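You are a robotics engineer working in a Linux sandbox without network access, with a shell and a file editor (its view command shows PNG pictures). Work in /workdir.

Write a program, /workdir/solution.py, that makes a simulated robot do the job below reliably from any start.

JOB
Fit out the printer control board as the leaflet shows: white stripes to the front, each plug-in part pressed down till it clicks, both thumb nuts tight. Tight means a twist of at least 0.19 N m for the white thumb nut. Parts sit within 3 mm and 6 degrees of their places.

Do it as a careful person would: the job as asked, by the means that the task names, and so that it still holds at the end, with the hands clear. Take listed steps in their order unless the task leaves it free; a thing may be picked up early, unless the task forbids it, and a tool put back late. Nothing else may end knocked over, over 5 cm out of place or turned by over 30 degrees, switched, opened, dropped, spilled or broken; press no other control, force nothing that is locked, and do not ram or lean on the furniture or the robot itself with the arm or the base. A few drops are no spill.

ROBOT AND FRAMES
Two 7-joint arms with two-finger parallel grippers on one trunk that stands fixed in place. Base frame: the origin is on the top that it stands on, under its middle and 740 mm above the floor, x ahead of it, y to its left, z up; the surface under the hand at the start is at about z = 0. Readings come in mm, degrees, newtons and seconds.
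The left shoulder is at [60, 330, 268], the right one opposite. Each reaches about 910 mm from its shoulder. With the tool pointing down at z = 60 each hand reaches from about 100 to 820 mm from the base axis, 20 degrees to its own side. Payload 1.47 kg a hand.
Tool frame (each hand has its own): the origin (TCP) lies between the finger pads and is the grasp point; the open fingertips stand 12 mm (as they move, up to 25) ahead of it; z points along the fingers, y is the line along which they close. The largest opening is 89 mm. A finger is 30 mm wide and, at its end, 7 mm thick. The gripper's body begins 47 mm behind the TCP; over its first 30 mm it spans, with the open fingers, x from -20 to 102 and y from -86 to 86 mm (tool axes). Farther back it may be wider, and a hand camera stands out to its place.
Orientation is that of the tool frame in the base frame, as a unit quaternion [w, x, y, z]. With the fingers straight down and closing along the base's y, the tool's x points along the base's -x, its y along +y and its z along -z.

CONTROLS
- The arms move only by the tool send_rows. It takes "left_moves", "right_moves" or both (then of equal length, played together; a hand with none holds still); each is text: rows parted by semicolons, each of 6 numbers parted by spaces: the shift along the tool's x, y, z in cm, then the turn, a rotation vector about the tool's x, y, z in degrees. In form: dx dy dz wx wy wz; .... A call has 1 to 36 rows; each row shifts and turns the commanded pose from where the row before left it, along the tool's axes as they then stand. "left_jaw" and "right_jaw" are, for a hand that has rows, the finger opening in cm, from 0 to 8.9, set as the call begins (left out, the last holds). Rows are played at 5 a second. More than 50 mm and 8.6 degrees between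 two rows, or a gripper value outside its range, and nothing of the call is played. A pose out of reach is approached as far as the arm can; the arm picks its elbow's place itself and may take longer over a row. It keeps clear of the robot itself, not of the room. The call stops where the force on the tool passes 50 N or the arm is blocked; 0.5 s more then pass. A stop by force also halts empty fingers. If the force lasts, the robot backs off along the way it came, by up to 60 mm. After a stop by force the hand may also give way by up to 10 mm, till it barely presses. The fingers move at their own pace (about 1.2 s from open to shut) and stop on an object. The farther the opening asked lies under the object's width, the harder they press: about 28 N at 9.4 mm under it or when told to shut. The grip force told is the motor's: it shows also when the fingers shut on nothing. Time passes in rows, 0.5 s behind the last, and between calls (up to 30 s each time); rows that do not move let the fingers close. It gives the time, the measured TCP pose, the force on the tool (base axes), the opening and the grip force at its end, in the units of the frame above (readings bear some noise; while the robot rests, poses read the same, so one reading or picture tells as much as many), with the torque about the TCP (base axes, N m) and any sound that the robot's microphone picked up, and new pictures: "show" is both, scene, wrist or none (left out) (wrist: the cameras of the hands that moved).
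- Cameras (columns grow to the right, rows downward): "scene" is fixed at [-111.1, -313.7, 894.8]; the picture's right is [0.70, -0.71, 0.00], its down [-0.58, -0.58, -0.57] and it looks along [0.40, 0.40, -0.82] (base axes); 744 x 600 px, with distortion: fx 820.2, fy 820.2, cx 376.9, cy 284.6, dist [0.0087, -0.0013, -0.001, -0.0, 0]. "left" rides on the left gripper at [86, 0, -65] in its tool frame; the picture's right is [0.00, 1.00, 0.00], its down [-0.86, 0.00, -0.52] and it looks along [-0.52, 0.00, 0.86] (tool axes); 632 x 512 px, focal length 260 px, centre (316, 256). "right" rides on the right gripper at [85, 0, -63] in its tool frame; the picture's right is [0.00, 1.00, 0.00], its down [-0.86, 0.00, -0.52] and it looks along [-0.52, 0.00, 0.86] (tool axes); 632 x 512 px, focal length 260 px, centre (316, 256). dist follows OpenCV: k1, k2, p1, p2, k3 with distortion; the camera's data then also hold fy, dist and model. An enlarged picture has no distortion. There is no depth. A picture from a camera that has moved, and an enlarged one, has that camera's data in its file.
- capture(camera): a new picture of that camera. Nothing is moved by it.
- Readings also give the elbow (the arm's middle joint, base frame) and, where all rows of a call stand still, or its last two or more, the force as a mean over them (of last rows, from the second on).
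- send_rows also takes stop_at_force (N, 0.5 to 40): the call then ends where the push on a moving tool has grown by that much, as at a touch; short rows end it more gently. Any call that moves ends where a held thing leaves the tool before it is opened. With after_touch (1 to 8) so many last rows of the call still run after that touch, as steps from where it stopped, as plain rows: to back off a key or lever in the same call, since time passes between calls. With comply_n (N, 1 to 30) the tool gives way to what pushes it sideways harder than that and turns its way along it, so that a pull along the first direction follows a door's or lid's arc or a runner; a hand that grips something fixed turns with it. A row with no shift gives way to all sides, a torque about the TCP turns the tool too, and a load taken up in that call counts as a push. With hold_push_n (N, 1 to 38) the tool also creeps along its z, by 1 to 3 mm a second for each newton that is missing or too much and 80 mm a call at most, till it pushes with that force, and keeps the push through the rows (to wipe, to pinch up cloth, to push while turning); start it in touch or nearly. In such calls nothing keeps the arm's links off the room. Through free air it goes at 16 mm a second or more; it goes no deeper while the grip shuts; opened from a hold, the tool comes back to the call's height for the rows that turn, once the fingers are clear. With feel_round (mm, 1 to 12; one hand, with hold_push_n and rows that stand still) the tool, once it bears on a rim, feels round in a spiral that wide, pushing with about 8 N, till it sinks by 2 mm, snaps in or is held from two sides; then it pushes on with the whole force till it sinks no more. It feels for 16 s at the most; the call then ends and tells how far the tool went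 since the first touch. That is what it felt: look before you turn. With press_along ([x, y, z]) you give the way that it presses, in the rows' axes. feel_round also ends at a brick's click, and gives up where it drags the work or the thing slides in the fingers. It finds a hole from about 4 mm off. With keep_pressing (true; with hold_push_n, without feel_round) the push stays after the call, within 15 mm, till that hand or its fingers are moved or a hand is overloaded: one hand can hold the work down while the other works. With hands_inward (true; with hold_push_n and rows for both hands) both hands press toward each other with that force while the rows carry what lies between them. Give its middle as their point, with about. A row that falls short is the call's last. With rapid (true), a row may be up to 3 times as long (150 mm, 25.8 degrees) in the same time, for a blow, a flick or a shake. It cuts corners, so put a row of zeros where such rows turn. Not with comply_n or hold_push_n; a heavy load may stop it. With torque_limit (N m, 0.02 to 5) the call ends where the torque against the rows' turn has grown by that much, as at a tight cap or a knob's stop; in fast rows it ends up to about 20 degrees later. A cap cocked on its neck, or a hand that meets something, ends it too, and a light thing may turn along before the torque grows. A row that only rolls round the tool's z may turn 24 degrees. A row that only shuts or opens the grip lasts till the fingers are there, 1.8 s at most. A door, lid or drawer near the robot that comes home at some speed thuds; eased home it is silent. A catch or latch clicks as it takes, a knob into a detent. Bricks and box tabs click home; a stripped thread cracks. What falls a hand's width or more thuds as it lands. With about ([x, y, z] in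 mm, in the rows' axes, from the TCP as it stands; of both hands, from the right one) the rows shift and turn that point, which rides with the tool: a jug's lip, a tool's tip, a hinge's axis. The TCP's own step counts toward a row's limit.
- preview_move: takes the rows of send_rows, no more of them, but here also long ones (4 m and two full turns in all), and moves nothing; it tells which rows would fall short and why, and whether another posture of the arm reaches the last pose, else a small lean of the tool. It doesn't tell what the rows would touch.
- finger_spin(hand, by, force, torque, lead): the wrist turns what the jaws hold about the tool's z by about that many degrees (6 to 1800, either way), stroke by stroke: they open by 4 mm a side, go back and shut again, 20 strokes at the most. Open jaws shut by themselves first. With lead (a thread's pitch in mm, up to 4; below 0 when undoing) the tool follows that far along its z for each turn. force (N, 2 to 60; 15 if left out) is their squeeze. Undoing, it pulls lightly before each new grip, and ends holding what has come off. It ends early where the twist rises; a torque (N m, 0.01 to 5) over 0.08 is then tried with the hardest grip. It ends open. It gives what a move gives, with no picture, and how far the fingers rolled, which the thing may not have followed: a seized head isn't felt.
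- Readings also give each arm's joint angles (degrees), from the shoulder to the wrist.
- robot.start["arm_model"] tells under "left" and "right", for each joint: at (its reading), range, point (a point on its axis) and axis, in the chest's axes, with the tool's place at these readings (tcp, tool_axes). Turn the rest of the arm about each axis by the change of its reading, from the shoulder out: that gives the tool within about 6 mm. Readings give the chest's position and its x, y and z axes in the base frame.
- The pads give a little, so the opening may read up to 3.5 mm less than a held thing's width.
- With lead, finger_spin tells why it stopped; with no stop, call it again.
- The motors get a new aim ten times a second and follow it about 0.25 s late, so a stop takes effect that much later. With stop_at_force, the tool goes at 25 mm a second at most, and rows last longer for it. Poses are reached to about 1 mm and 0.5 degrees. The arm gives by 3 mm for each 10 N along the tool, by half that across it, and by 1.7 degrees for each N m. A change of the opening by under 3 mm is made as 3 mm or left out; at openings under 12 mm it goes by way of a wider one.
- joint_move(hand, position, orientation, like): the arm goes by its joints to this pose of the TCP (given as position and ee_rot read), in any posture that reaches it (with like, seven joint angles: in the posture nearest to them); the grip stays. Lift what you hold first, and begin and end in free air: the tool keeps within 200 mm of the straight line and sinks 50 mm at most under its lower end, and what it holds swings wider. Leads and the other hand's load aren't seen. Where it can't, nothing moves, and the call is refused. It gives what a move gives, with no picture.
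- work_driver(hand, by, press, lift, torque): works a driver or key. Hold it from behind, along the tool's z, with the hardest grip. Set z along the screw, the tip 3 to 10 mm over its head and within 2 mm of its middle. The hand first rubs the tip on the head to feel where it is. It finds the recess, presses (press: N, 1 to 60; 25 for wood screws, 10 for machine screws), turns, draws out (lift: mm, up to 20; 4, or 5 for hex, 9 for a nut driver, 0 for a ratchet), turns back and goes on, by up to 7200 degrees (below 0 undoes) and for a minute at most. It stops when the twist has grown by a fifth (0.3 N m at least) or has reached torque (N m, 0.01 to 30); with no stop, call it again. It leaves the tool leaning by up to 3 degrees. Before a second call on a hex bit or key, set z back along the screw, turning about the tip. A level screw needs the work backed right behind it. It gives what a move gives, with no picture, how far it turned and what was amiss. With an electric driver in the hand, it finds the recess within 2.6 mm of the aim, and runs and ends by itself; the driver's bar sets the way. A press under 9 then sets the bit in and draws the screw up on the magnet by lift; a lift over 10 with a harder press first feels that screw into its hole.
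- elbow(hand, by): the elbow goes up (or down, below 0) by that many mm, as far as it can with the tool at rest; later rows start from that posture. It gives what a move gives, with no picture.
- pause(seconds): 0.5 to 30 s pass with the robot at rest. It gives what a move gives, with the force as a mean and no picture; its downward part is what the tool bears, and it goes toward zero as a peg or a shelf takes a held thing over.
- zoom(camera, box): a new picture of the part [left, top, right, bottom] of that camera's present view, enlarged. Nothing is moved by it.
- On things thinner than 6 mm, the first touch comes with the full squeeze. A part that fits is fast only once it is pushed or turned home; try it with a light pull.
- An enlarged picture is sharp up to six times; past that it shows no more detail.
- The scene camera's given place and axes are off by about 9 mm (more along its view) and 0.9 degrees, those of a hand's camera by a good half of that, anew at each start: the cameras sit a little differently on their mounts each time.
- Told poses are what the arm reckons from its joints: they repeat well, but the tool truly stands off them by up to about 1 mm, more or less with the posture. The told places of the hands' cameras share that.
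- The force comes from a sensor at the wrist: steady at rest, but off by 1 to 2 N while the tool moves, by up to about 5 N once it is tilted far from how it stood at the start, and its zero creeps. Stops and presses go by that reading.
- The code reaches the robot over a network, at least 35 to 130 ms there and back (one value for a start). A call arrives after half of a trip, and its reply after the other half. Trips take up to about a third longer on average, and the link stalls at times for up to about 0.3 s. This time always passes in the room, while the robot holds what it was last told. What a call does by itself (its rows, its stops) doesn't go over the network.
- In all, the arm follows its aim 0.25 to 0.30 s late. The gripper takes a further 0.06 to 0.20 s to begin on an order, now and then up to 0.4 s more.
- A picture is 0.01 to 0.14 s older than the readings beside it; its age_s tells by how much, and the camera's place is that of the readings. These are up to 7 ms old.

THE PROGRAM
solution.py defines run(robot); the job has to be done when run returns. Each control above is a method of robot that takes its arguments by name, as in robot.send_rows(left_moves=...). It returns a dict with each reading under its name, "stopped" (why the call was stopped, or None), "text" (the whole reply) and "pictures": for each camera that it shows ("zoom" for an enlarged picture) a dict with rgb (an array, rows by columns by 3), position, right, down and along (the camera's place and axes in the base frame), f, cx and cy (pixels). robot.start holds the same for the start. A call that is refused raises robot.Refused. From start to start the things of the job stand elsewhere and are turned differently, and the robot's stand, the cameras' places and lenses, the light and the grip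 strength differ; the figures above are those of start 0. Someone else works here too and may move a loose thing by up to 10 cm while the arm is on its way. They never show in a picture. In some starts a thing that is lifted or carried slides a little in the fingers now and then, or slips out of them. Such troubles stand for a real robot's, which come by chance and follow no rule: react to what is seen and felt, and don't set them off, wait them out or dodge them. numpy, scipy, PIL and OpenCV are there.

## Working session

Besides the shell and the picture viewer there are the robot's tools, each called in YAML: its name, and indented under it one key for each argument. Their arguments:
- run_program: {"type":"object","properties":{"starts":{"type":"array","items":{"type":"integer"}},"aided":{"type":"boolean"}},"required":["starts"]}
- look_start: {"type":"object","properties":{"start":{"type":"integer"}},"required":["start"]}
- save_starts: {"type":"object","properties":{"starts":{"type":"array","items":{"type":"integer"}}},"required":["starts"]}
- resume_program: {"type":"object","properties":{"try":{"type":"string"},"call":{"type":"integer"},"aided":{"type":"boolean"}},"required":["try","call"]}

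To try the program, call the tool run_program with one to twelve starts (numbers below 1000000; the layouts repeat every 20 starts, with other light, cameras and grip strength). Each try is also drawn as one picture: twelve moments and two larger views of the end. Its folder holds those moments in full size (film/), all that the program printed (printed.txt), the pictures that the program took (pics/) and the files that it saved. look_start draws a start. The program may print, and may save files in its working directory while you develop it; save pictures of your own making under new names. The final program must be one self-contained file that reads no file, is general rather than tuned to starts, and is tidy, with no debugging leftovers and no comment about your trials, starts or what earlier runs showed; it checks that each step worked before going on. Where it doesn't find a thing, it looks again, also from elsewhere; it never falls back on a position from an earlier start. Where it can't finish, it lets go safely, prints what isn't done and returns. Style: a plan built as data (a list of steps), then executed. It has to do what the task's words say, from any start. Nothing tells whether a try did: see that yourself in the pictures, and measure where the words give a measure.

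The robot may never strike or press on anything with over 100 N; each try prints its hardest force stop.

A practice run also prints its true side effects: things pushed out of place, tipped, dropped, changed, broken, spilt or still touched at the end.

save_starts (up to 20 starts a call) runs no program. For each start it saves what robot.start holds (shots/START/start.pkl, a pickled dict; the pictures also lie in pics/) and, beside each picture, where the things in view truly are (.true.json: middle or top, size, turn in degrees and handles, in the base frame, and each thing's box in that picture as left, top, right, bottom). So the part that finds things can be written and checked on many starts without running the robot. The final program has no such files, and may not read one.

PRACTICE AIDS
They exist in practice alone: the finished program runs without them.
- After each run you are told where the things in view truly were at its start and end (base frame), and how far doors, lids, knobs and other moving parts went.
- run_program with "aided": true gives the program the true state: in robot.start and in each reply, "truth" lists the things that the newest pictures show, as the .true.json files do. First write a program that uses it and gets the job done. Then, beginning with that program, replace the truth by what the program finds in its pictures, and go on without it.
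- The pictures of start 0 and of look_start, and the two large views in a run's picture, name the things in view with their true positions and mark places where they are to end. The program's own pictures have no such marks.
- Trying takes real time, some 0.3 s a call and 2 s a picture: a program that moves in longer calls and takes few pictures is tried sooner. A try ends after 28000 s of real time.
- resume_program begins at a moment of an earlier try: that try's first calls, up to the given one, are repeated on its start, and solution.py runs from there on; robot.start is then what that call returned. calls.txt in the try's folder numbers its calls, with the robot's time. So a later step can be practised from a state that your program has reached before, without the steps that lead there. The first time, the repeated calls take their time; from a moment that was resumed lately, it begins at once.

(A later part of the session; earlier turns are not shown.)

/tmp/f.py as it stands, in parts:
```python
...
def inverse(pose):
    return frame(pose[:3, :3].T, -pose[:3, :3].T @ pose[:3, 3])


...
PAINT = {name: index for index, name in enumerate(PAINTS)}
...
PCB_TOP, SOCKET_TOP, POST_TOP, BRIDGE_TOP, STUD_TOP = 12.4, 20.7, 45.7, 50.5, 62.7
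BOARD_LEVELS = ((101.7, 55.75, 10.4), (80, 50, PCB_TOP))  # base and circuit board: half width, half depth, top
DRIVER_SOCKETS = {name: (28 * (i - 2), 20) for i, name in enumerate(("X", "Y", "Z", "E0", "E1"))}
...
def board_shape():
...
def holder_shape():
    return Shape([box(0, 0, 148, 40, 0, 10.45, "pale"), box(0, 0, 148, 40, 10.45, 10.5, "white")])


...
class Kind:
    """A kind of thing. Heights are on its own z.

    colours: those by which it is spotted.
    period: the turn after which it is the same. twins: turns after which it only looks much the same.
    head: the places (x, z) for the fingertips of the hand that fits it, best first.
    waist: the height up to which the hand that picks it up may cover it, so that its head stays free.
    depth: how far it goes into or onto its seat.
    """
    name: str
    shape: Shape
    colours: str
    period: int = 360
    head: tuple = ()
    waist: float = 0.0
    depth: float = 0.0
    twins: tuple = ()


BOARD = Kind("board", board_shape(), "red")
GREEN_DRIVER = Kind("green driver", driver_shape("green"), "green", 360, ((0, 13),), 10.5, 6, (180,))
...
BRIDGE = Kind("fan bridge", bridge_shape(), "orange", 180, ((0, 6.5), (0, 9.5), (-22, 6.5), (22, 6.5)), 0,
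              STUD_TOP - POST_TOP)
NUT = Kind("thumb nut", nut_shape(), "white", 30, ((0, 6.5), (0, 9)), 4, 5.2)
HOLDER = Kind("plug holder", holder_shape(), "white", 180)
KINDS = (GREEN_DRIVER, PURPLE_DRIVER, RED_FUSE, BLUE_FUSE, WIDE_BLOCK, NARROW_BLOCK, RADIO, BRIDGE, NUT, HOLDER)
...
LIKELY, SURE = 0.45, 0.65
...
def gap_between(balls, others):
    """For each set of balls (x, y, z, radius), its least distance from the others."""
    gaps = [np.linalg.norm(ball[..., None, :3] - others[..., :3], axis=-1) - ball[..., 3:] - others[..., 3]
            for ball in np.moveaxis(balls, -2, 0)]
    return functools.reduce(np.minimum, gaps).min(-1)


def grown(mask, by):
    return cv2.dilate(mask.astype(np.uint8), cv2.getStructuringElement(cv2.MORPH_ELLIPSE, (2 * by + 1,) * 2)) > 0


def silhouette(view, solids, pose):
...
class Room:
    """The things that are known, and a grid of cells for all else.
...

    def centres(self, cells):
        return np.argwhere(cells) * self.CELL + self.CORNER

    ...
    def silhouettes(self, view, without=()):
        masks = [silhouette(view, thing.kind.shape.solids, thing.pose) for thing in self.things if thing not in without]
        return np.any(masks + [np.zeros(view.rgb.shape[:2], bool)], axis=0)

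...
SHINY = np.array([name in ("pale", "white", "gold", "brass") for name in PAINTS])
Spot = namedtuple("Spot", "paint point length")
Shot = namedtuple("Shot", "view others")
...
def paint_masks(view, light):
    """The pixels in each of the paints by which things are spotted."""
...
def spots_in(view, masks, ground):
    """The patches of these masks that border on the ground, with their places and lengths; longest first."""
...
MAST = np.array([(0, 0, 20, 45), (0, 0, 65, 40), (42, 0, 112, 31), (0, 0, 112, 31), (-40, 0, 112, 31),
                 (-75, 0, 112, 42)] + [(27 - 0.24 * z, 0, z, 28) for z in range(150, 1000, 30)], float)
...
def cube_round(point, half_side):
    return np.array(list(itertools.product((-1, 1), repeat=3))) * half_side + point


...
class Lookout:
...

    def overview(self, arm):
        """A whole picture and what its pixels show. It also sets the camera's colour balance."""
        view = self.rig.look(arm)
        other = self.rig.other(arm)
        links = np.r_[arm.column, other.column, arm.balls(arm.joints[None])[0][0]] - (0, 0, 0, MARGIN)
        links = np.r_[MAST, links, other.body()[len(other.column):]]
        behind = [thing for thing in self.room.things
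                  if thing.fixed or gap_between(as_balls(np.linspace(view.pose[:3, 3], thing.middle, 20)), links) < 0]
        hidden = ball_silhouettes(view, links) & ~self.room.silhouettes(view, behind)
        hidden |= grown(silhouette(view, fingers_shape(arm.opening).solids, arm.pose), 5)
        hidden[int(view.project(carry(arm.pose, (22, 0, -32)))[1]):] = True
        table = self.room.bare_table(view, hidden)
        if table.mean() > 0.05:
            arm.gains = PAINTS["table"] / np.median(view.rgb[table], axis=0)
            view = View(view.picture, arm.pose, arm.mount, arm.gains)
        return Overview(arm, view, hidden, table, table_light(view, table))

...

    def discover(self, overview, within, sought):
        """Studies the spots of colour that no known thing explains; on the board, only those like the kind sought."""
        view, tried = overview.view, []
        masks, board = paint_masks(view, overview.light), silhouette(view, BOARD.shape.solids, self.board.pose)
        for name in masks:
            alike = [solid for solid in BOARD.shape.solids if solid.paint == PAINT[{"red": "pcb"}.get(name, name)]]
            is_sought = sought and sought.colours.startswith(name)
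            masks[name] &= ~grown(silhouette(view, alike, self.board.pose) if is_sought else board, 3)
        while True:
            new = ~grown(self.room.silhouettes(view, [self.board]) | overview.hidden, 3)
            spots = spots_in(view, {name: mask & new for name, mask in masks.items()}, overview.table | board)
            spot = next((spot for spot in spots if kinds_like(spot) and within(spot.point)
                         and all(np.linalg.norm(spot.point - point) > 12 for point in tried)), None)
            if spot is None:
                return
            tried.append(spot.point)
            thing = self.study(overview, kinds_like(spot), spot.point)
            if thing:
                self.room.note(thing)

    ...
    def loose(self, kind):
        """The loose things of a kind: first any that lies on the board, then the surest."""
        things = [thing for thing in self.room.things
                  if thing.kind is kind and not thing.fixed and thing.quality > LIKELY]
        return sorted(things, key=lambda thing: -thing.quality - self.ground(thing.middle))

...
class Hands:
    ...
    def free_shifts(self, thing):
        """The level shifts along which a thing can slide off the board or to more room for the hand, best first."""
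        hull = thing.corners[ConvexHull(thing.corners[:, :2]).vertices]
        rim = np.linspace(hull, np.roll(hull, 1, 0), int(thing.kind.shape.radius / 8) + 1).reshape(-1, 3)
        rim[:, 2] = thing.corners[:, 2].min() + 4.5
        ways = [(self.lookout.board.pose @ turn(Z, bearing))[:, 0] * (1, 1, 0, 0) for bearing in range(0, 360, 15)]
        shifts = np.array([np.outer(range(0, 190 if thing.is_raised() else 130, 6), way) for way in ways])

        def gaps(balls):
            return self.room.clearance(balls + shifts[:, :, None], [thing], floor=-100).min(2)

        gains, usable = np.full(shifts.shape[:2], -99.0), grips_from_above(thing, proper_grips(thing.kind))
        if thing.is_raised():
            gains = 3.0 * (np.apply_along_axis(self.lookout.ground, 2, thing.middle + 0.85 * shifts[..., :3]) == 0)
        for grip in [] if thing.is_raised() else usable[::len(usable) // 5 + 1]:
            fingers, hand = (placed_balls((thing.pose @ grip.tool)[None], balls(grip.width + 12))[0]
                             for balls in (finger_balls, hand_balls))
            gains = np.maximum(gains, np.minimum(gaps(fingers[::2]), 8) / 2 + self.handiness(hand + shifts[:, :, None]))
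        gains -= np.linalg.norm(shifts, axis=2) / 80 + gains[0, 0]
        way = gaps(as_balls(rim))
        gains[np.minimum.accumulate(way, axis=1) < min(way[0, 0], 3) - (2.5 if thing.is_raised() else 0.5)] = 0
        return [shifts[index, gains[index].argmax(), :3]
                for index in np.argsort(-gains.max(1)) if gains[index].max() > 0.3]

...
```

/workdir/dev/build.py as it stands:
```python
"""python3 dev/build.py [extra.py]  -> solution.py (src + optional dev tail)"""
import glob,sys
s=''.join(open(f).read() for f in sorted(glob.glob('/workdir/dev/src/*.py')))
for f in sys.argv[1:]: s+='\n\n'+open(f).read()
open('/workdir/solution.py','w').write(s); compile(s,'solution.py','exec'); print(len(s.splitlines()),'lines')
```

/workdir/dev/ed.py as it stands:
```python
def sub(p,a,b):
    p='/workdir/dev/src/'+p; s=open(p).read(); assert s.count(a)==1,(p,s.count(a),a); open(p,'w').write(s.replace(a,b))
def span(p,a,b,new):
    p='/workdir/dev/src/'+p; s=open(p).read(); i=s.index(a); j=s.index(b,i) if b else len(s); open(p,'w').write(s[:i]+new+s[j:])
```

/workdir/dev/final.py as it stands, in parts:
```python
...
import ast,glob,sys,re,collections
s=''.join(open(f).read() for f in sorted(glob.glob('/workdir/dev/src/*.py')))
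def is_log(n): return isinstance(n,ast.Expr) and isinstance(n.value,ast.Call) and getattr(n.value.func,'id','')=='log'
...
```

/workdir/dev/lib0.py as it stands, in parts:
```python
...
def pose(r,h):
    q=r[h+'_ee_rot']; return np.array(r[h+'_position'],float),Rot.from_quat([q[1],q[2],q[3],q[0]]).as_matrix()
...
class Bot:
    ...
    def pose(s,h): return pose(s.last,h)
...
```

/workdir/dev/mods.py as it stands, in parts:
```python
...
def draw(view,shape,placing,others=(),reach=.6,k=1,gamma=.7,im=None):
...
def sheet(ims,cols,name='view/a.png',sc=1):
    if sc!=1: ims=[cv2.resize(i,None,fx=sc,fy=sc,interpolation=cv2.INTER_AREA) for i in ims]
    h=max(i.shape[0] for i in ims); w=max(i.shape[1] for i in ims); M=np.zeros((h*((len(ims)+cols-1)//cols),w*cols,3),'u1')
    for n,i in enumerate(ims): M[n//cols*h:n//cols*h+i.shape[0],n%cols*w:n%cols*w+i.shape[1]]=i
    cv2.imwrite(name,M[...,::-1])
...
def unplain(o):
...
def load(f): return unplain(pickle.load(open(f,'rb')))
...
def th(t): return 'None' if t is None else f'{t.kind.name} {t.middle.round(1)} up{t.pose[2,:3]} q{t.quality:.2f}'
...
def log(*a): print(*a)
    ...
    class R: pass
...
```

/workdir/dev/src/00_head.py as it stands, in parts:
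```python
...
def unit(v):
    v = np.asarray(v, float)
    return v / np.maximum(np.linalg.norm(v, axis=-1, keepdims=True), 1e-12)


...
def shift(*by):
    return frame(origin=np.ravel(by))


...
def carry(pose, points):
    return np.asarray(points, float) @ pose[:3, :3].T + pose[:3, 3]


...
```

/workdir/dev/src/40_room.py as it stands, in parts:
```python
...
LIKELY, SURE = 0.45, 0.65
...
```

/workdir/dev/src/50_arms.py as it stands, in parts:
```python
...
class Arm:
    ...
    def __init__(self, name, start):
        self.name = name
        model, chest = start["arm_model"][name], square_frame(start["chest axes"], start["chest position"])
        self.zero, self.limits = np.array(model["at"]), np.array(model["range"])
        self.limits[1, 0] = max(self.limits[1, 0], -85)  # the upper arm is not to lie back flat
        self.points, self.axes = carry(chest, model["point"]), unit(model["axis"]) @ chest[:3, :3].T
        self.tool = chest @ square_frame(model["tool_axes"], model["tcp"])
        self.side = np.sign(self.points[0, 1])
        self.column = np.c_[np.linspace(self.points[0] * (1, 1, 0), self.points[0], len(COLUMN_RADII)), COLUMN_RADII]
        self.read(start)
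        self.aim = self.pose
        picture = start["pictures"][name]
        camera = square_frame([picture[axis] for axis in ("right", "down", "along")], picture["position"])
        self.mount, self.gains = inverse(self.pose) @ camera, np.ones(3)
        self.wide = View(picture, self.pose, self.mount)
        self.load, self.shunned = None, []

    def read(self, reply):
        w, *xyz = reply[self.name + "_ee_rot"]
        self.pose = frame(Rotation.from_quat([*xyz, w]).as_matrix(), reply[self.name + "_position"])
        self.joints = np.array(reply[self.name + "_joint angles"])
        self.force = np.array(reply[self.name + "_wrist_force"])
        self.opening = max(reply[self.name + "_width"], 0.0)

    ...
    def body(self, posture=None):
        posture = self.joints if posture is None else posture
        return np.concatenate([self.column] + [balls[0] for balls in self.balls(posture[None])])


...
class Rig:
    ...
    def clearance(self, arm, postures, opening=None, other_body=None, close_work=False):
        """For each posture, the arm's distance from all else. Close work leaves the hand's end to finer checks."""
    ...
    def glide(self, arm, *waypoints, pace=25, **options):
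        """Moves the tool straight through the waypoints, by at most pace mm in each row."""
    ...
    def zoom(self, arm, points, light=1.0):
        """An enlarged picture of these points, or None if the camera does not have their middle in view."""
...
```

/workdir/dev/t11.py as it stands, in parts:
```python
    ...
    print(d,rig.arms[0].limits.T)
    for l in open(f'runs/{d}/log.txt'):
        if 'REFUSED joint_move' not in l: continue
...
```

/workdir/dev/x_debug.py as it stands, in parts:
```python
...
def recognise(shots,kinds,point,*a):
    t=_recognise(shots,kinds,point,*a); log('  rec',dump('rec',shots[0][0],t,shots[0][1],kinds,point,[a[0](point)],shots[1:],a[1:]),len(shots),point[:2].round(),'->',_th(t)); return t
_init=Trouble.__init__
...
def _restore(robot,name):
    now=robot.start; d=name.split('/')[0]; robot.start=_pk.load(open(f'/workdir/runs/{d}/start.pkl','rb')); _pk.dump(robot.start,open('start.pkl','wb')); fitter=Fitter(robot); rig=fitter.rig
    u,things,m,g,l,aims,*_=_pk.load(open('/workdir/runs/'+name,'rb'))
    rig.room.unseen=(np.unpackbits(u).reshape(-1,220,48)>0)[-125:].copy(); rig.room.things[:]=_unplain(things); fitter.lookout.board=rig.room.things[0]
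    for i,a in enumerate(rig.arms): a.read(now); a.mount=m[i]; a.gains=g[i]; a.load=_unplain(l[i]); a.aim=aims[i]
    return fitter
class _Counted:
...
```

View /workdir/view/a.png

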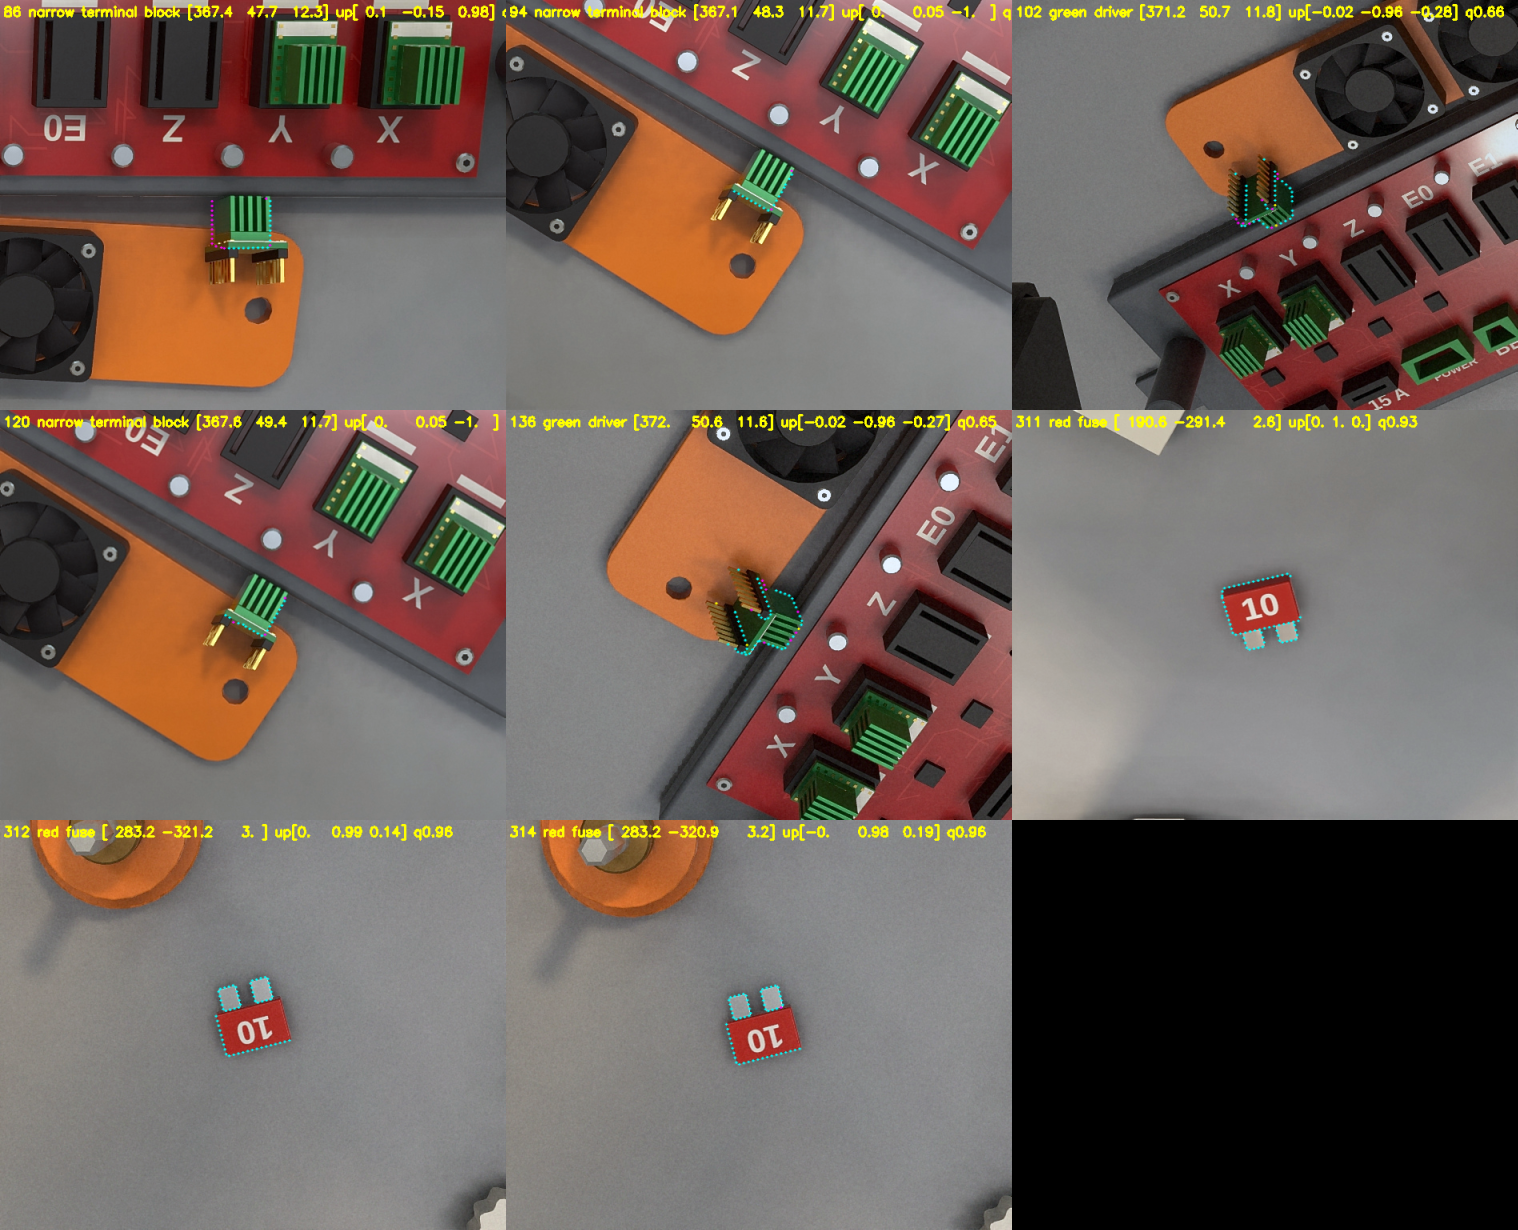

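```bash
cd /workdir; cat > /tmp/ff.py <<'E'
import sys; sys.path.insert(0,'/workdir/dev')
from mods import *
ims=[]
for d,(bx,by) in {'052_start48':(278,78),'052_start47':(328,128),'052_start49':(328,28),'051_start42':(278,-22),'051_start44':(278,128),'051_start45':(328,28),'051_start46':(328,28),'052_start50':(328,78)}.items():
    n=int(re.search(r'\[(\d+) .*===== 7 ',open(f'runs/{d}/log.txt').read()).group(1))
    calls=open(f'runs/{d}/calls.txt').read().splitlines()
    first=sum(('zoom' in c or 'capture' in c) for c in calls[:n])
    best={}
    for f in sorted(glob.glob(f'runs/{d}/pics/*.json')):
        if int(os.path.basename(f)[:3])<=first: continue
        j=json.load(open(f)); P=np.array(j['position']); R=np.array([j['right'],j['down'],j['along']]); c=R@(np.array([bx,by,27.])-P)
        if c[2]<20: continue
        px=c[:2]/c[2]*j['f']+(j['cx'],j['cy']); s=j['f']/c[2]
        if not(20<px[0]<610 and 20<px[1]<490): continue
        v=unit(P-(bx,by,27)); side=v[0]>0; sc=min(s*abs(v[0]),3)*abs(v[0])
        if sc>best.get(side,(0,))[0]: best[side]=(sc,f,px,s)
    for side,(sc,f,px,s) in best.items():
        if sc<.3: continue
        im=cv2.imread(f[:-4]+'png')[...,::-1]; k=5/s
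        im=cv2.warpAffine(im,np.array([[k,0,160-k*px[0]],[0,k,130-k*px[1]]]),(320,260),flags=cv2.INTER_CUBIC)
        cv2.putText(im,f'{d[-2:]} from {"back" if side else "front"}',(4,20),0,.55,(255,255,0),2); ims.append(im)
print(len(ims)); sheet(ims[:12],4)
E
python3 /tmp/ff.py
```

```text
15
```

View /workdir/view/a.png

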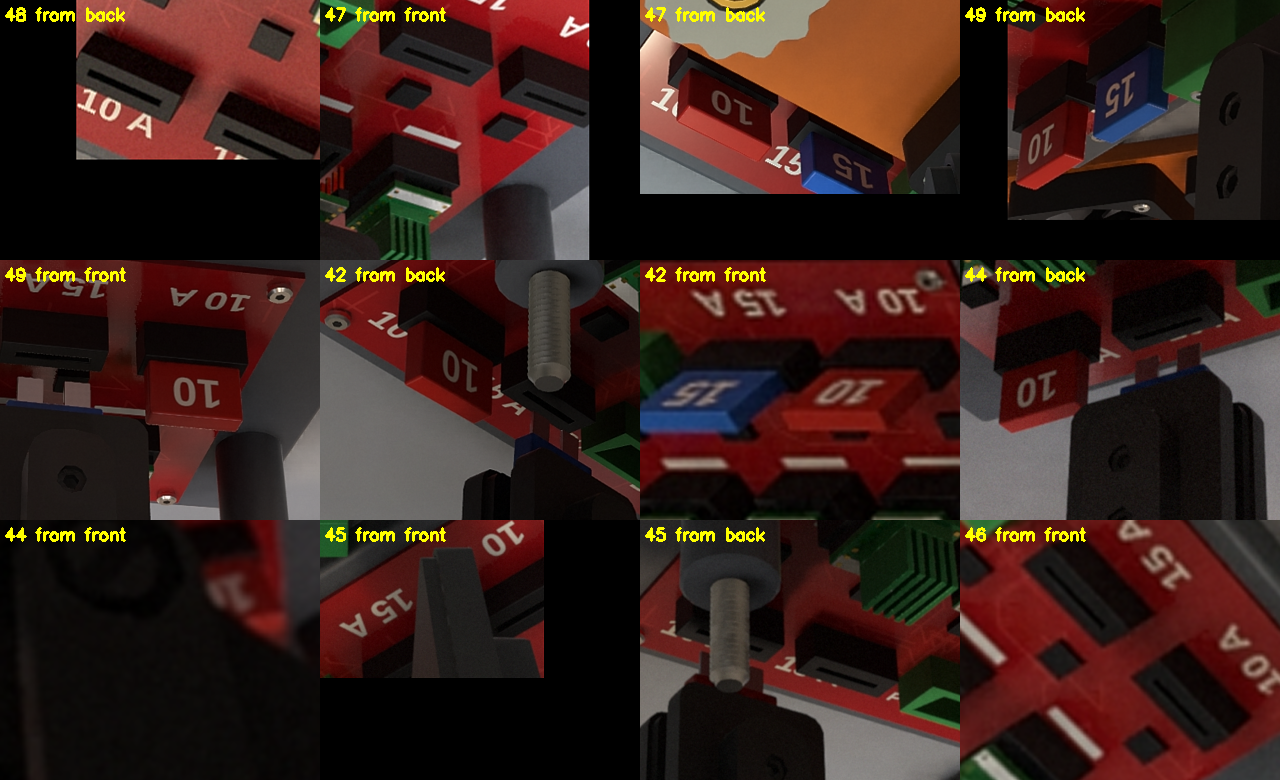

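```bash
cd /workdir; cat > dev/x_test.py <<'E'
def run(robot):
    robot=_Counted(robot,868); f=_restore(robot,'052_start48/state5.pkl'); rig=f.rig; arm,o=rig.arms; arm.aim=arm.pose
    def tell(): print(arm.pose[:3,3].round(1),arm.joints.round(),arm.force,'gap',rig.clearance(arm,arm.joints[None],close_work=True).round(),'body',gap_between(arm.body()[None,7:],o.body()).round())
    print('other',o.pose[:3,3].round(),o.joints.round()); tell(); robot.capture(camera='scene')
    for i in range(7):
        r=rig.glide(arm,shift(2.9,-.8,0)@arm.aim,pace=1,stop_at_force=6); tell()
        if r['stopped']: print(r['text'][:300]); break
    for c in ('scene','left','right'): robot.capture(camera=c)
E
python3 dev/build.py dev/x_debug.py dev/x_test.py
```

```text
2372 lines
```

resume_program:
  try: "052_start48"
  call: 868

```text
start 48: the program ran to its end; ended at 1615 s after 11 calls; force stops 0; side effects: cb fuse ten is still touched; picture: runs/053_start48/film.png
truly, at the start (base frame, mm): orange fan bridge middle [389.0, -32.0, 8.0], turned -93.0 degrees; green motor driver middle [427.0, 298.0, 7.0], turned -86.0 degrees; green motor driver middle [133.0, 192.0, 7.0], turned 68.0 degrees; green motor driver middle [388.0, 170.0, 7.0], turned 3.0 degrees; purple motor driver middle [138.0, 248.0, 7.0], turned -154.0 degrees; purple motor driver middle [167.0, 109.0, 7.0], turned -167.0 degrees; blue radio module middle [247.0, 166.0, 7.0], turned -166.0 degrees; blue fuse middle [366.0, -230.0, 3.0], turned -169.0 degrees; wide terminal block middle [27.0, -92.0, 6.0], turned -142.0 degrees; narrow terminal block middle [175.0, -14.0, 6.0], turned -63.0 degrees; white thumb nut middle [317.0, -123.0, 8.0], turned 105.0 degrees; white thumb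 nut middle [300.0, -222.0, 8.0], turned 28.0 degrees; white plug holder middle [240.0, -170.0, 5.0], turned -90.0 degrees; leaflet middle [584.0, 30.0, 133.0], turned -90.0 degrees; teal filament spool middle [315.0, 385.0, 84.0], turned 0.0 degrees; clogged drive shaft middle [255.0, -380.0, 39.0], turned -90.0 degrees
truly, at the end (base frame, mm): orange fan bridge middle [387.0, 87.0, 8.0], turned -92.0 degrees; green motor driver middle [325.0, 58.0, 27.0], turned -90.0 degrees; green motor driver middle [325.0, 30.0, 27.0], turned -90.0 degrees; green motor driver middle [325.0, 86.0, 27.0], turned -90.0 degrees; purple motor driver middle [325.0, -26.0, 27.0], turned -90.0 degrees; purple motor driver middle [325.0, 2.0, 27.0], turned -90.0 degrees; blue radio module middle [247.0, 166.0, 7.0], turned -166.0 degrees; red fuse middle [298.0, -323.0, 2.0], turned 134.0 degrees; blue fuse middle [366.0, -230.0, 3.0], turned -169.0 degrees; wide terminal block middle [27.0, -92.0, 6.0], turned -142.0 degrees; narrow terminal block middle [175.0, -14.0, 6.0], turned -63.0 degrees; white thumb nut middle [300.0, -222.0, 8.0], turned 28.0 degrees; clogged drive shaft middle [255.0, -380.0, 39.0], turned -90.0 degrees; orange shaft holder middle [255.0, -380.0, 8.0], turned -90.0 degrees; white plug holder middle [240.0, -170.0, 5.0], turned -90.0 degrees; black thumb nut middle [240.0, -488.0, 64.0], turned -90.0 degrees
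other [ 330. -450.  400.] [-12. -34.  -8. 118.  -4.  95.  41.]
[ 275.5 -316.8   29.1] [64. 52.  6. 76. 12. 47. 14.] [-1.8  0.7  7. ] gap [26.] body [84.]
[ 278.4 -317.5   29. ] [63. 52.  6. 76. 12. 47. 14.] [-1.9  0.7  7.3] gap [26.] body [87.]
[ 281.5 -318.1   29.2] [63. 52.  6. 75. 12. 48. 14.] [-2.1  0.8  7.9] gap [26.] body [90.]
[ 285.3 -319.3   28.8] [63. 53.  6. 74. 12. 48. 14.] [-1.7  1.   7.7] gap [26.] body [93.]
[ 288.3 -320.    29.2] [63. 53.  6. 73. 12. 49. 14.] [-1.6  0.9  7.2] gap [27.] body [96.]
[ 291.6 -320.6   29.1] [62. 54.  6. 72. 12. 49. 13.] [-1.6  1.6  7.5] gap [27.] body [99.]
[ 294.1 -321.4   29.1] [62. 54.  6. 72. 12. 50. 13.] [-2.   0.8  7.5] gap [28.] body [100.]
[ 297.9 -322.8   29. ] [62. 55.  6. 70. 12. 50. 13.] [-1.6  1.3  7.2] gap [30.] body [104.]
```

```bash
cd /workdir; cat > dev/x_test.py <<'E'
def run(robot):
    robot=_Counted(robot,868); f=_restore(robot,'052_start48/state5.pkl'); rig=f.rig; arm,o=rig.arms; arm.aim=arm.pose
    def tell(): print(arm.pose[:3,3].round(1),arm.joints.round(),arm.force)
    tell(); r=rig.glide(arm,shift(104.24/6,-28.26/6,-.46)@arm.aim,pace=4,stop_at_force=15); tell(); print(r['stopped'])
    rig.zoom(arm,cube_round(carry(arm.pose,(0,0,25)),30))
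E
python3 dev/build.py dev/x_debug.py dev/x_test.py
```

```text
2369 lines
```

resume_program:
  try: "052_start48"
  call: 868

```text
start 48: the program ran to its end; ended at 1606 s after 2 calls; force stops 0; side effects: cb fuse ten is still touched; picture: runs/054_start48/film.png
truly, at the start (base frame, mm): orange fan bridge middle [389.0, -32.0, 8.0], turned -93.0 degrees; green motor driver middle [427.0, 298.0, 7.0], turned -86.0 degrees; green motor driver middle [133.0, 192.0, 7.0], turned 68.0 degrees; green motor driver middle [388.0, 170.0, 7.0], turned 3.0 degrees; purple motor driver middle [138.0, 248.0, 7.0], turned -154.0 degrees; purple motor driver middle [167.0, 109.0, 7.0], turned -167.0 degrees; blue radio module middle [247.0, 166.0, 7.0], turned -166.0 degrees; blue fuse middle [366.0, -230.0, 3.0], turned -169.0 degrees; wide terminal block middle [27.0, -92.0, 6.0], turned -142.0 degrees; narrow terminal block middle [175.0, -14.0, 6.0], turned -63.0 degrees; white thumb nut middle [317.0, -123.0, 8.0], turned 105.0 degrees; white thumb nut middle [300.0, -222.0, 8.0], turned 28.0 degrees; white plug holder middle [240.0, -170.0, 5.0], turned -90.0 degrees; leaflet middle [584.0, 30.0, 133.0], turned -90.0 degrees; teal filament spool middle [315.0, 385.0, 84.0], turned 0.0 degrees; clogged drive shaft middle [255.0, -380.0, 39.0], turned -90.0 degrees
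truly, at the end (base frame, mm): orange fan bridge middle [387.0, 87.0, 8.0], turned -92.0 degrees; green motor driver middle [325.0, 58.0, 27.0], turned -90.0 degrees; green motor driver middle [325.0, 30.0, 27.0], turned -90.0 degrees; green motor driver middle [325.0, 86.0, 27.0], turned -90.0 degrees; purple motor driver middle [325.0, -26.0, 27.0], turned -90.0 degrees; purple motor driver middle [325.0, 2.0, 27.0], turned -90.0 degrees; blue radio module middle [247.0, 166.0, 7.0], turned -166.0 degrees; red fuse middle [293.0, -321.0, 2.0], turned 134.0 degrees; blue fuse middle [366.0, -230.0, 3.0], turned -169.0 degrees; wide terminal block middle [27.0, -92.0, 6.0], turned -142.0 degrees; narrow terminal block middle [175.0, -14.0, 6.0], turned -63.0 degrees; white thumb nut middle [300.0, -222.0, 8.0], turned 28.0 degrees; clogged drive shaft middle [255.0, -380.0, 39.0], turned -90.0 degrees; orange shaft holder middle [255.0, -380.0, 8.0], turned -90.0 degrees; white plug holder middle [240.0, -170.0, 5.0], turned -90.0 degrees; black thumb nut middle [240.0, -488.0, 64.0], turned -90.0 degrees
[ 275.5 -316.8   29.1] [64. 52.  6. 76. 12. 47. 14.] [-1.8  0.7  7. ]
[ 293. -321.   29.] [62. 54.  6. 72. 12. 49. 13.] [-1.9  0.9  7.5]
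None
```

```bash
cd /workdir; grep -n "ground" dev/src/*.py | grep -v background | cut -c1-190; grep -n "BOARD_LEVELS" dev/src/*.py dev/*.py | cut -c1-120; sed -n '/^def load/,/^def th/p' dev/mods.py | cut -c1-250; cat dev/res.sh
```

```text
dev/src/40_room.py:153:        """The pixels that show the table: smooth regions of its shade over free ground and, from afar, the widest."""
dev/src/40_room.py:156:            ground = view.on_level(np.argwhere(region)[::25, ::-1], 0)
dev/src/40_room.py:157:            on_grid = (np.abs((ground - self.CORNER)[:, :2] / self.CELL / self.COUNTS[:2] - 0.5) < 0.5).all(1)
dev/src/40_room.py:161:            over_free = (on_grid & ~self.unseen[self.cells_of(ground)]).mean() > 0.6
dev/src/45_recognise.py:49:def spots_in(view, masks, ground):
dev/src/45_recognise.py:50:    """The patches of these masks that border on the ground, with their places and lengths; longest first."""
dev/src/45_recognise.py:61:            if ground[around].mean() > 0.1:
dev/src/45_recognise.py:186:def settled(thing, ground):
dev/src/45_recognise.py:187:    """The thing slid along the line of sight till it lies on the ground, if it is about there or under it."""
dev/src/45_recognise.py:188:    kind, sight, level = thing.kind, thing.middle - thing.shots[0].view.pose[:3, 3], ground(thing.middle)
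dev/src/45_recognise.py:199:def recognise(shots, kinds, point, ground, known=None):
dev/src/45_recognise.py:202:    ground(place) is the level on which a thing would lie there.
dev/src/45_recognise.py:205:              for kind in kinds for level in ((0, ground(point), SOCKET_TOP) if ground(point) else (0,))]
dev/src/45_recognise.py:211:        found.append(settled(refine(shots, guess, sigmas, reaches), ground))
dev/src/45_recognise.py:214:    found += [settled(refine(shots, twin, (1, 1, 1, 5, 5, 5), (1.2, 0.7, 0.5)), ground) for twin in twins]
dev/src/60_lookout.py:36:    def ground(self, point):
dev/src/60_lookout.py:67:        thing = recognise(shots + list(known.shots[:2] if known else ()), kinds, point, self.ground, known)
dev/src/60_lookout.py:69:            fresh = recognise(shots, kinds, point, self.ground, known)
dev/src/60_lookout.py:210:        return sorted(things, key=lambda thing: -thing.quality - self.ground(thing.middle))
dev/src/75_hands.py:121:            gains = 3.0 * (np.apply_along_axis(self.lookout.ground, 2, thing.middle + 0.85 * shifts[..., :3]) == 0)
dev/src/75_hands.py:252:        ground = options[:, :3] * (1, 1, 0) + Z * 5
dev/src/75_hands.py:253:        costs = (options[:, 2] / 45 - np.clip(self.lookout.board.distance(ground), 0, 70) / 20
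dev/src/75_hands.py:254:                 - np.clip(self.room.distance_to_things(ground), 0, 40) / 40)
dev/src/30_catalogue.py:6:BOARD_LEVELS = ((101.7, 55.75, 10.4), (80, 50, PCB_TOP))  # base and circuit board: half width
dev/src/30_catalogue.py:22:    (base_x, base_y, base_top), (pcb_x, pcb_y, _) = BOARD_LEVELS
dev/src/60_lookout.py:39:        levels = [z + self.board.pose[2, 3] for *half_sides, z in BOARD_LEVELS if np.less(place
def load(f): return unplain(pickle.load(open(f,'rb')))
def truth(s):
    T={}
    for c in ('scene','left','right'):
        for t in json.load(open(f'/workdir/shots/{s%20}/pics/000_{c}.true.json'))['things']: T[(t['name'],tuple(t['centre']))]=t
    return list(T.values())
def th(t): return 'None' if t is None else f'{t.kind.name} {t.middle.round(1)} up{t.pose[2,:3]} q{t.quality:.2f}'
#!/bin/bash
# res.sh NNN_startS STEP [only-list]  -> builds a resuming solution, prints the call number
c=$(grep -m1 "===== $2 " runs/$1/log.txt | sed 's/^\[\([0-9]*\) .*/\1/')
echo "def run(robot): _resume(robot,'$1',$2,$c,${3:-None})" > dev/x_test.py
python3 dev/build.py dev/x_debug.py dev/x_test.py; echo "try $1 call $c"
```

```bash
cd /workdir; cat > /tmp/e.py <<'E'
import sys; sys.path.insert(0,'/workdir/dev')
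from ed import *
f='30_catalogue.py'
sub(f,'''    depth: how far it goes into or onto its seat.
''','''    depth: how far it goes into or onto its seat.
    levels: its flat tops on which a dropped part may come to lie, each as half width, half depth and height.
''')
sub(f,'''    twins: tuple = ()
''','''    twins: tuple = ()
    levels: tuple = ()
''')
sub(f,'  # base and circuit board: half width, half depth, top','')
sub(f,'board_shape(), "red")','board_shape(), "red", levels=BOARD_LEVELS)')
sub(f,'STUD_TOP - POST_TOP)','STUD_TOP - POST_TOP, levels=((101, 22, 4.8), (44, 20, 14.8)))')
sub(f,'holder_shape(), "white", 180)','holder_shape(), "white", 180, levels=((74, 20, 10.5),))')
f='40_room.py'
sub(f,'''    def centres(self, cells):''','''    def flat_things(self):
        return [thing for thing in self.things if thing.kind.levels and thing.quality > SURE and thing.pose[2, 2] > 0.9]

    def ground(self, point, kind):
        """The level on which a thing of a kind would lie at a point: the table's, or that of a flat thing."""
        levels = [thing.pose[2, 3] + z for thing in self.flat_things() for *half_sides, z in thing.kind.levels
                  if thing.kind is not kind and (np.abs(carry(inverse(thing.pose), point)[:2]) < half_sides).all()]
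        return max(levels, default=0)

    def centres(self, cells):''')
f='45_recognise.py'
sub(f,'''    kind, sight, level = thing.kind, thing.middle - thing.shots[0].view.pose[:3, 3], ground(thing.middle)
''','''    kind, sight = thing.kind, thing.middle - thing.shots[0].view.pose[:3, 3]
    level = ground(thing.middle, kind)
''')
sub(f,'ground(place) is the level on which a thing would lie there.','ground(place, kind) is the level on which a thing of the kind would lie there.')
sub(f,'((0, ground(point), SOCKET_TOP) if ground(point) else (0,))','((0, ground(point, kind), SOCKET_TOP) if ground(point, kind) else (0,))')
f='60_lookout.py'
span(f,'    def ground(self, point):','    def overview(self','')
sub(f,'kinds, point, self.ground, known)\n        if known','kinds, point, self.room.ground, known)\n        if known')
sub(f,'kinds, point, self.ground, known)','kinds, point, self.room.ground, known)')
sub(f,'self.ground(thing.middle))','self.room.ground(thing.middle, kind))')
sub(f,'first any that lies on the board, then the surest','first any that lies on another thing, then the surest')
span(f,'    def discover(self','            spot = next(','''    def discover(self, overview, within, sought):
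        """Studies the spots of colour that no known thing explains; on flat things, only those like the kind sought."""
        view, tried, flat = overview.view, [], self.room.flat_things()
        masks, ground = paint_masks(view, overview.light), overview.table.copy()
        for thing in flat:
            solids = thing.kind.shape.solids
            whole = silhouette(view, solids, thing.pose)
            ground |= whole
            for name, mask in masks.items():
                alike = [solid for solid in solids if solid.paint in map(PAINT.get, SPOT_PAINTS[name])]
                is_sought = sought and sought.colours.startswith(name)
                mask &= ~grown(silhouette(view, alike, thing.pose) if is_sought else whole, 3)
        while True:
            new = ~grown(self.room.silhouettes(view, flat) | overview.hidden, 3)
            spots = spots_in(view, {name: mask & new for name, mask in masks.items()}, ground)
''')
sub('45_recognise.py','''Spot = namedtuple(''','''SPOT_PAINTS = {"green": ["green"], "purple": ["purple"], "red": ["red", "pcb"], "blue": ["blue", "navy"],
               "orange": ["orange"], "white": ["white", "pale"]}
Spot = namedtuple(''')
sub('75_hands.py','''            gains = 3.0 * (np.apply_along_axis(self.lookout.ground, 2, thing.middle + 0.85 * shifts[..., :3]) == 0)''','''            places = thing.middle + 0.85 * shifts[..., :3]
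            gains = 3.0 * (np.apply_along_axis(self.room.ground, 2, places, thing.kind) == 0)''')
sub('75_hands.py','can slide off the board or to more room','can slide off another or to more room')
E
python3 /tmp/e.py; python3 dev/final.py /tmp/f.py; sed -i 's/\[a\[0\](point)\]/[a[0](point,kinds[0])]/' dev/x_debug.py
cat > /tmp/t.py <<'E'
import sys; sys.path.insert(0,'/workdir/dev')
from mods import *
st=pickle.load(open('runs/052_start48/state2.pkl','rb')); room=Room(MAST); room.things=[unplain(t) for t in st[1]]
print([th(t) for t in room.flat_things()]); ims=[]
for n in (86,94,102,107,115,120,136,140,147,160,163):
    o=load(glob.glob(f'runs/052_start48/dump/{n:03d}_*')[0]); v=o[0]; oth=[tuple(x) for x in o[2]]
    t=recognise([Shot(v,oth)],o[3],o[4],room.ground); print(n,th(o[1])[:8],round(o[1].quality,2),'->',th(t),round(t.weight))
    ims.append(draw(v,t.kind.shape,inverse(v.pose)@t.pose,oth,gamma=.9)[100:412,150:482])
sheet(ims,4)
E
python3 /tmp/t.py
```

```text
unused local tighten _count
2272 lines; 0 over 120; []
['board [305.2  29.5  30.7] up[ 0. -0.  1.] q1.00', 'plug holder [ 240.2 -170.7    5.3] up[-0. -0.  1.] q0.90']
86 narrow t 0.46 -> narrow terminal block [367.4  47.7  12.3] up[ 0.1  -0.16  0.98] q0.47 358
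94 narrow t 0.67 -> narrow terminal block [367.   48.3  11.7] up[ 0.    0.05 -1.  ] q0.67 368
102 green dr 0.66 -> green driver [371.2  50.7  11.8] up[-0.02 -0.96 -0.29] q0.67 491
107 narrow t 0.71 -> narrow terminal block [367.4  49.4  11.7] up[-0.    0.05 -1.  ] q0.75 374
115 green dr 0.64 -> green driver [369.2  50.8  11.8] up[-0.02 -0.96 -0.28] q0.73 517
120 narrow t 0.79 -> narrow terminal block [367.6  49.4  11.7] up[ 0.    0.05 -1.  ] q0.78 389
136 green dr 0.65 -> narrow terminal block [365.5  51.9   7.3] up[-0.11  0.98  0.14] q0.21 461
140 narrow t 0.74 -> narrow terminal block [367.9  48.8   7.2] up[-0.17  0.99  0.02] q0.75 382
147 narrow t 0.15 -> narrow terminal block [364.7  54.5   6.2] up[0. 1. 0.] q0.12 250
160 narrow t 0.74 -> narrow terminal block [368.1  48.5   7.2] up[-0.19  0.98  0.  ] q0.74 383
163 narrow t 0.76 -> narrow terminal block [367.4  49.9  11.7] up[ 0.    0.05 -1.  ] q0.76 392
```

```bash
cd /workdir; grep "fan bridge" runs/052_start48/log.txt | sed 's/  */ /g' | cut -c1-130 | head -14; python3 - <<'E'
import sys; sys.path.insert(0,'/workdir/dev')
from mods import *
for d in sorted(glob.glob('runs/05[12]*')):
    out=[]
    for s in (0,5,10):
        th_=[unplain(t) for t in pickle.load(open(f'{d}/state{s}.pkl','rb'))[1]]
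        out.append([(t.kind.name[:3],round(float(t.quality),2)) for t in th_ if t.kind in (BRIDGE,HOLDER)])
    print(d[-2:],*out)
E
```

```text
[42 55s] rec 002 1 [394. 38.] -> fan bridge [392.1 -31.6 7.4] up[ 0. -0. -1.] q0.42
[43 55s] rec 003 1 [ 386. -100.] -> fan bridge [390.8 -32.5 7.4] up[-0. 0. 1.] q0.62
[50 64s] rec 008 1 [-95. 180.] -> fan bridge [-77.1 146.6 21. ] up[-0. 0.98 -0.21] q0.19
[70 93s] rec 024 1 [523. 101.] -> fan bridge [548.5 66.3 7.4] up[-0. -0. -1.] q0.19
[78 105s] rec 030 2 [391. -32.] -> fan bridge [388.1 -32.3 7.4] up[-0. 0. 1.] q0.50
[78 105s] rec 031 1 [391. -32.] -> fan bridge [388.2 -31.2 7.4] up[0. 0. 1.] q0.63
[79 105s] rec 032 1 [508. 152.] -> fan bridge [582.1 168.1 7.4] up[ 0. 0. -1.] q0.06
[86 111s] rec 036 2 [388. -31.] -> fan bridge [387.9 -33.9 7.4] up[0. 0. 1.] q0.46
[86 111s] rec 037 1 [388. -31.] -> fan bridge [388. -34.1 7.4] up[-0. 0. 1.] q0.70
[108 133s] rec 058 1 [ 254. -380.] -> fan bridge [ 247. -453.8 7.4] up[-0. -0. 1.] q0.03
[112 142s] rec 061 1 [ 259. -380.] -> fan bridge [ 243. -461.2 7.4] up[-0. -0. -1.] q0.03
[115 146s] rec 062 2 [388. -34.] -> fan bridge [390.1 -34.4 7.4] up[0. 0. 1.] q0.52
[115 146s] rec 063 1 [388. -34.] -> fan bridge [390.3 -31.6 7.4] up[-0. 0. 1.] q0.62
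[288 416s] rec 111 1 [497. -56.] -> fan bridge [388.9 -32. 7.4] up[0. 0. 1.] q0.82
41 [('fan', 0.82), ('plu', 0.89)] [('fan', 0.82), ('plu', 0.89)] [('fan', 0.82), ('plu', 0.89)]
42 [('fan', 0.7), ('plu', 0.75)] [('plu', 0.75), ('fan', 0.79)] [('fan', 0.79), ('plu', 0.87)]
43 [('fan', 0.82), ('plu', 0.91)] [('fan', 0.82), ('plu', 0.91)] [('fan', 0.82), ('plu', 0.91)]
44 [('plu', 0.69), ('fan', 0.69)] [('plu', 0.69), ('fan', 0.69)] [('plu', 0.69), ('fan', 0.69)]
45 [('fan', 0.46), ('fan', 0.84), ('plu', 0.91)] [('fan', 0.46), ('fan', 0.84), ('plu', 0.91)] [('fan', 0.46), ('plu', 0.91), ('fan', 0.76)]
46 [('fan', 0.69), ('plu', 0.84)] [('fan', 0.69), ('plu', 0.84)] [('fan', 0.69), ('plu', 0.84)]
47 [('fan', 0.89), ('plu', 0.85)] [('fan', 0.89), ('plu', 0.85)] [('fan', 0.89), ('plu', 0.85)]
48 [('plu', 0.9), ('fan', 0.62)] [('plu', 0.9), ('plu', 0.52), ('fan', 0.85), ('fan', 0.78)] [('plu', 0.9), ('plu', 0.52), ('fan', 0.78)]
49 [('fan', 0.46), ('fan', 0.81), ('plu', 0.97), ('fan', 0.45)] [('fan', 0.46), ('fan', 0.81), ('plu', 0.97), ('fan', 0.45)] [('fan', 0.46), ('fan', 0.81), ('plu', 0.97), ('fan', 0.45)]
50 [('fan', 0.72), ('plu', 0.91)] [('fan', 0.72), ('plu', 0.91)] [('fan', 0.72), ('plu', 0.91)]
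51 [('fan', 0.77), ('plu', 0.9), ('plu', 0.39)] [('fan', 0.77), ('plu', 0.9), ('plu', 0.39)] [('fan', 0.77), ('plu', 0.9), ('plu', 0.39)]
52 [('plu', 0.91), ('fan', 0.75)] [('plu', 0.91), ('fan', 0.75)] [('plu', 0.91), ('fan', 0.75)]
```

```bash
cd /workdir; python3 - <<'E'
import sys; sys.path.insert(0,'/workdir/dev')
from ed import *
sub('40_room.py','''        return [thing for thing in self.things if thing.kind.levels and thing.quality > SURE and thing.pose[2, 2] > 0.9]''','''        return [thing for thing in self.things
                if thing.kind.levels and thing.quality > (LIKELY + SURE) / 2 and thing.pose[2, 2] > 0.9]''')
E
python3 /tmp/t.py
```

```text
['board [305.2  29.5  30.7] up[ 0. -0.  1.] q1.00', 'plug holder [ 240.2 -170.7    5.3] up[-0. -0.  1.] q0.90', 'fan bridge [390.3 -31.6   7.4] up[-0.  0.  1.] q0.62']
86 narrow t 0.46 -> narrow terminal block [367.4  47.7  12.3] up[ 0.1  -0.16  0.98] q0.47 358
94 narrow t 0.67 -> narrow terminal block [367.   48.3  11.7] up[ 0.    0.05 -1.  ] q0.67 368
102 green dr 0.66 -> green driver [371.2  50.7  11.8] up[-0.02 -0.96 -0.29] q0.67 491
107 narrow t 0.71 -> narrow terminal block [367.4  49.4  11.7] up[-0.    0.05 -1.  ] q0.75 374
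115 green dr 0.64 -> green driver [369.2  50.8  11.8] up[-0.02 -0.96 -0.28] q0.73 517
120 narrow t 0.79 -> narrow terminal block [367.6  49.4  11.7] up[ 0.    0.05 -1.  ] q0.78 389
136 green dr 0.65 -> narrow terminal block [365.5  51.9   7.3] up[-0.11  0.98  0.14] q0.21 461
140 narrow t 0.74 -> narrow terminal block [367.9  48.8   7.2] up[-0.17  0.99  0.02] q0.75 382
147 narrow t 0.15 -> narrow terminal block [364.7  54.5   6.2] up[0. 1. 0.] q0.12 250
160 narrow t 0.74 -> narrow terminal block [368.1  48.5   7.2] up[-0.19  0.98  0.  ] q0.74 383
163 narrow t 0.76 -> narrow terminal block [367.4  49.9  11.7] up[ 0.    0.05 -1.  ] q0.76 392
```

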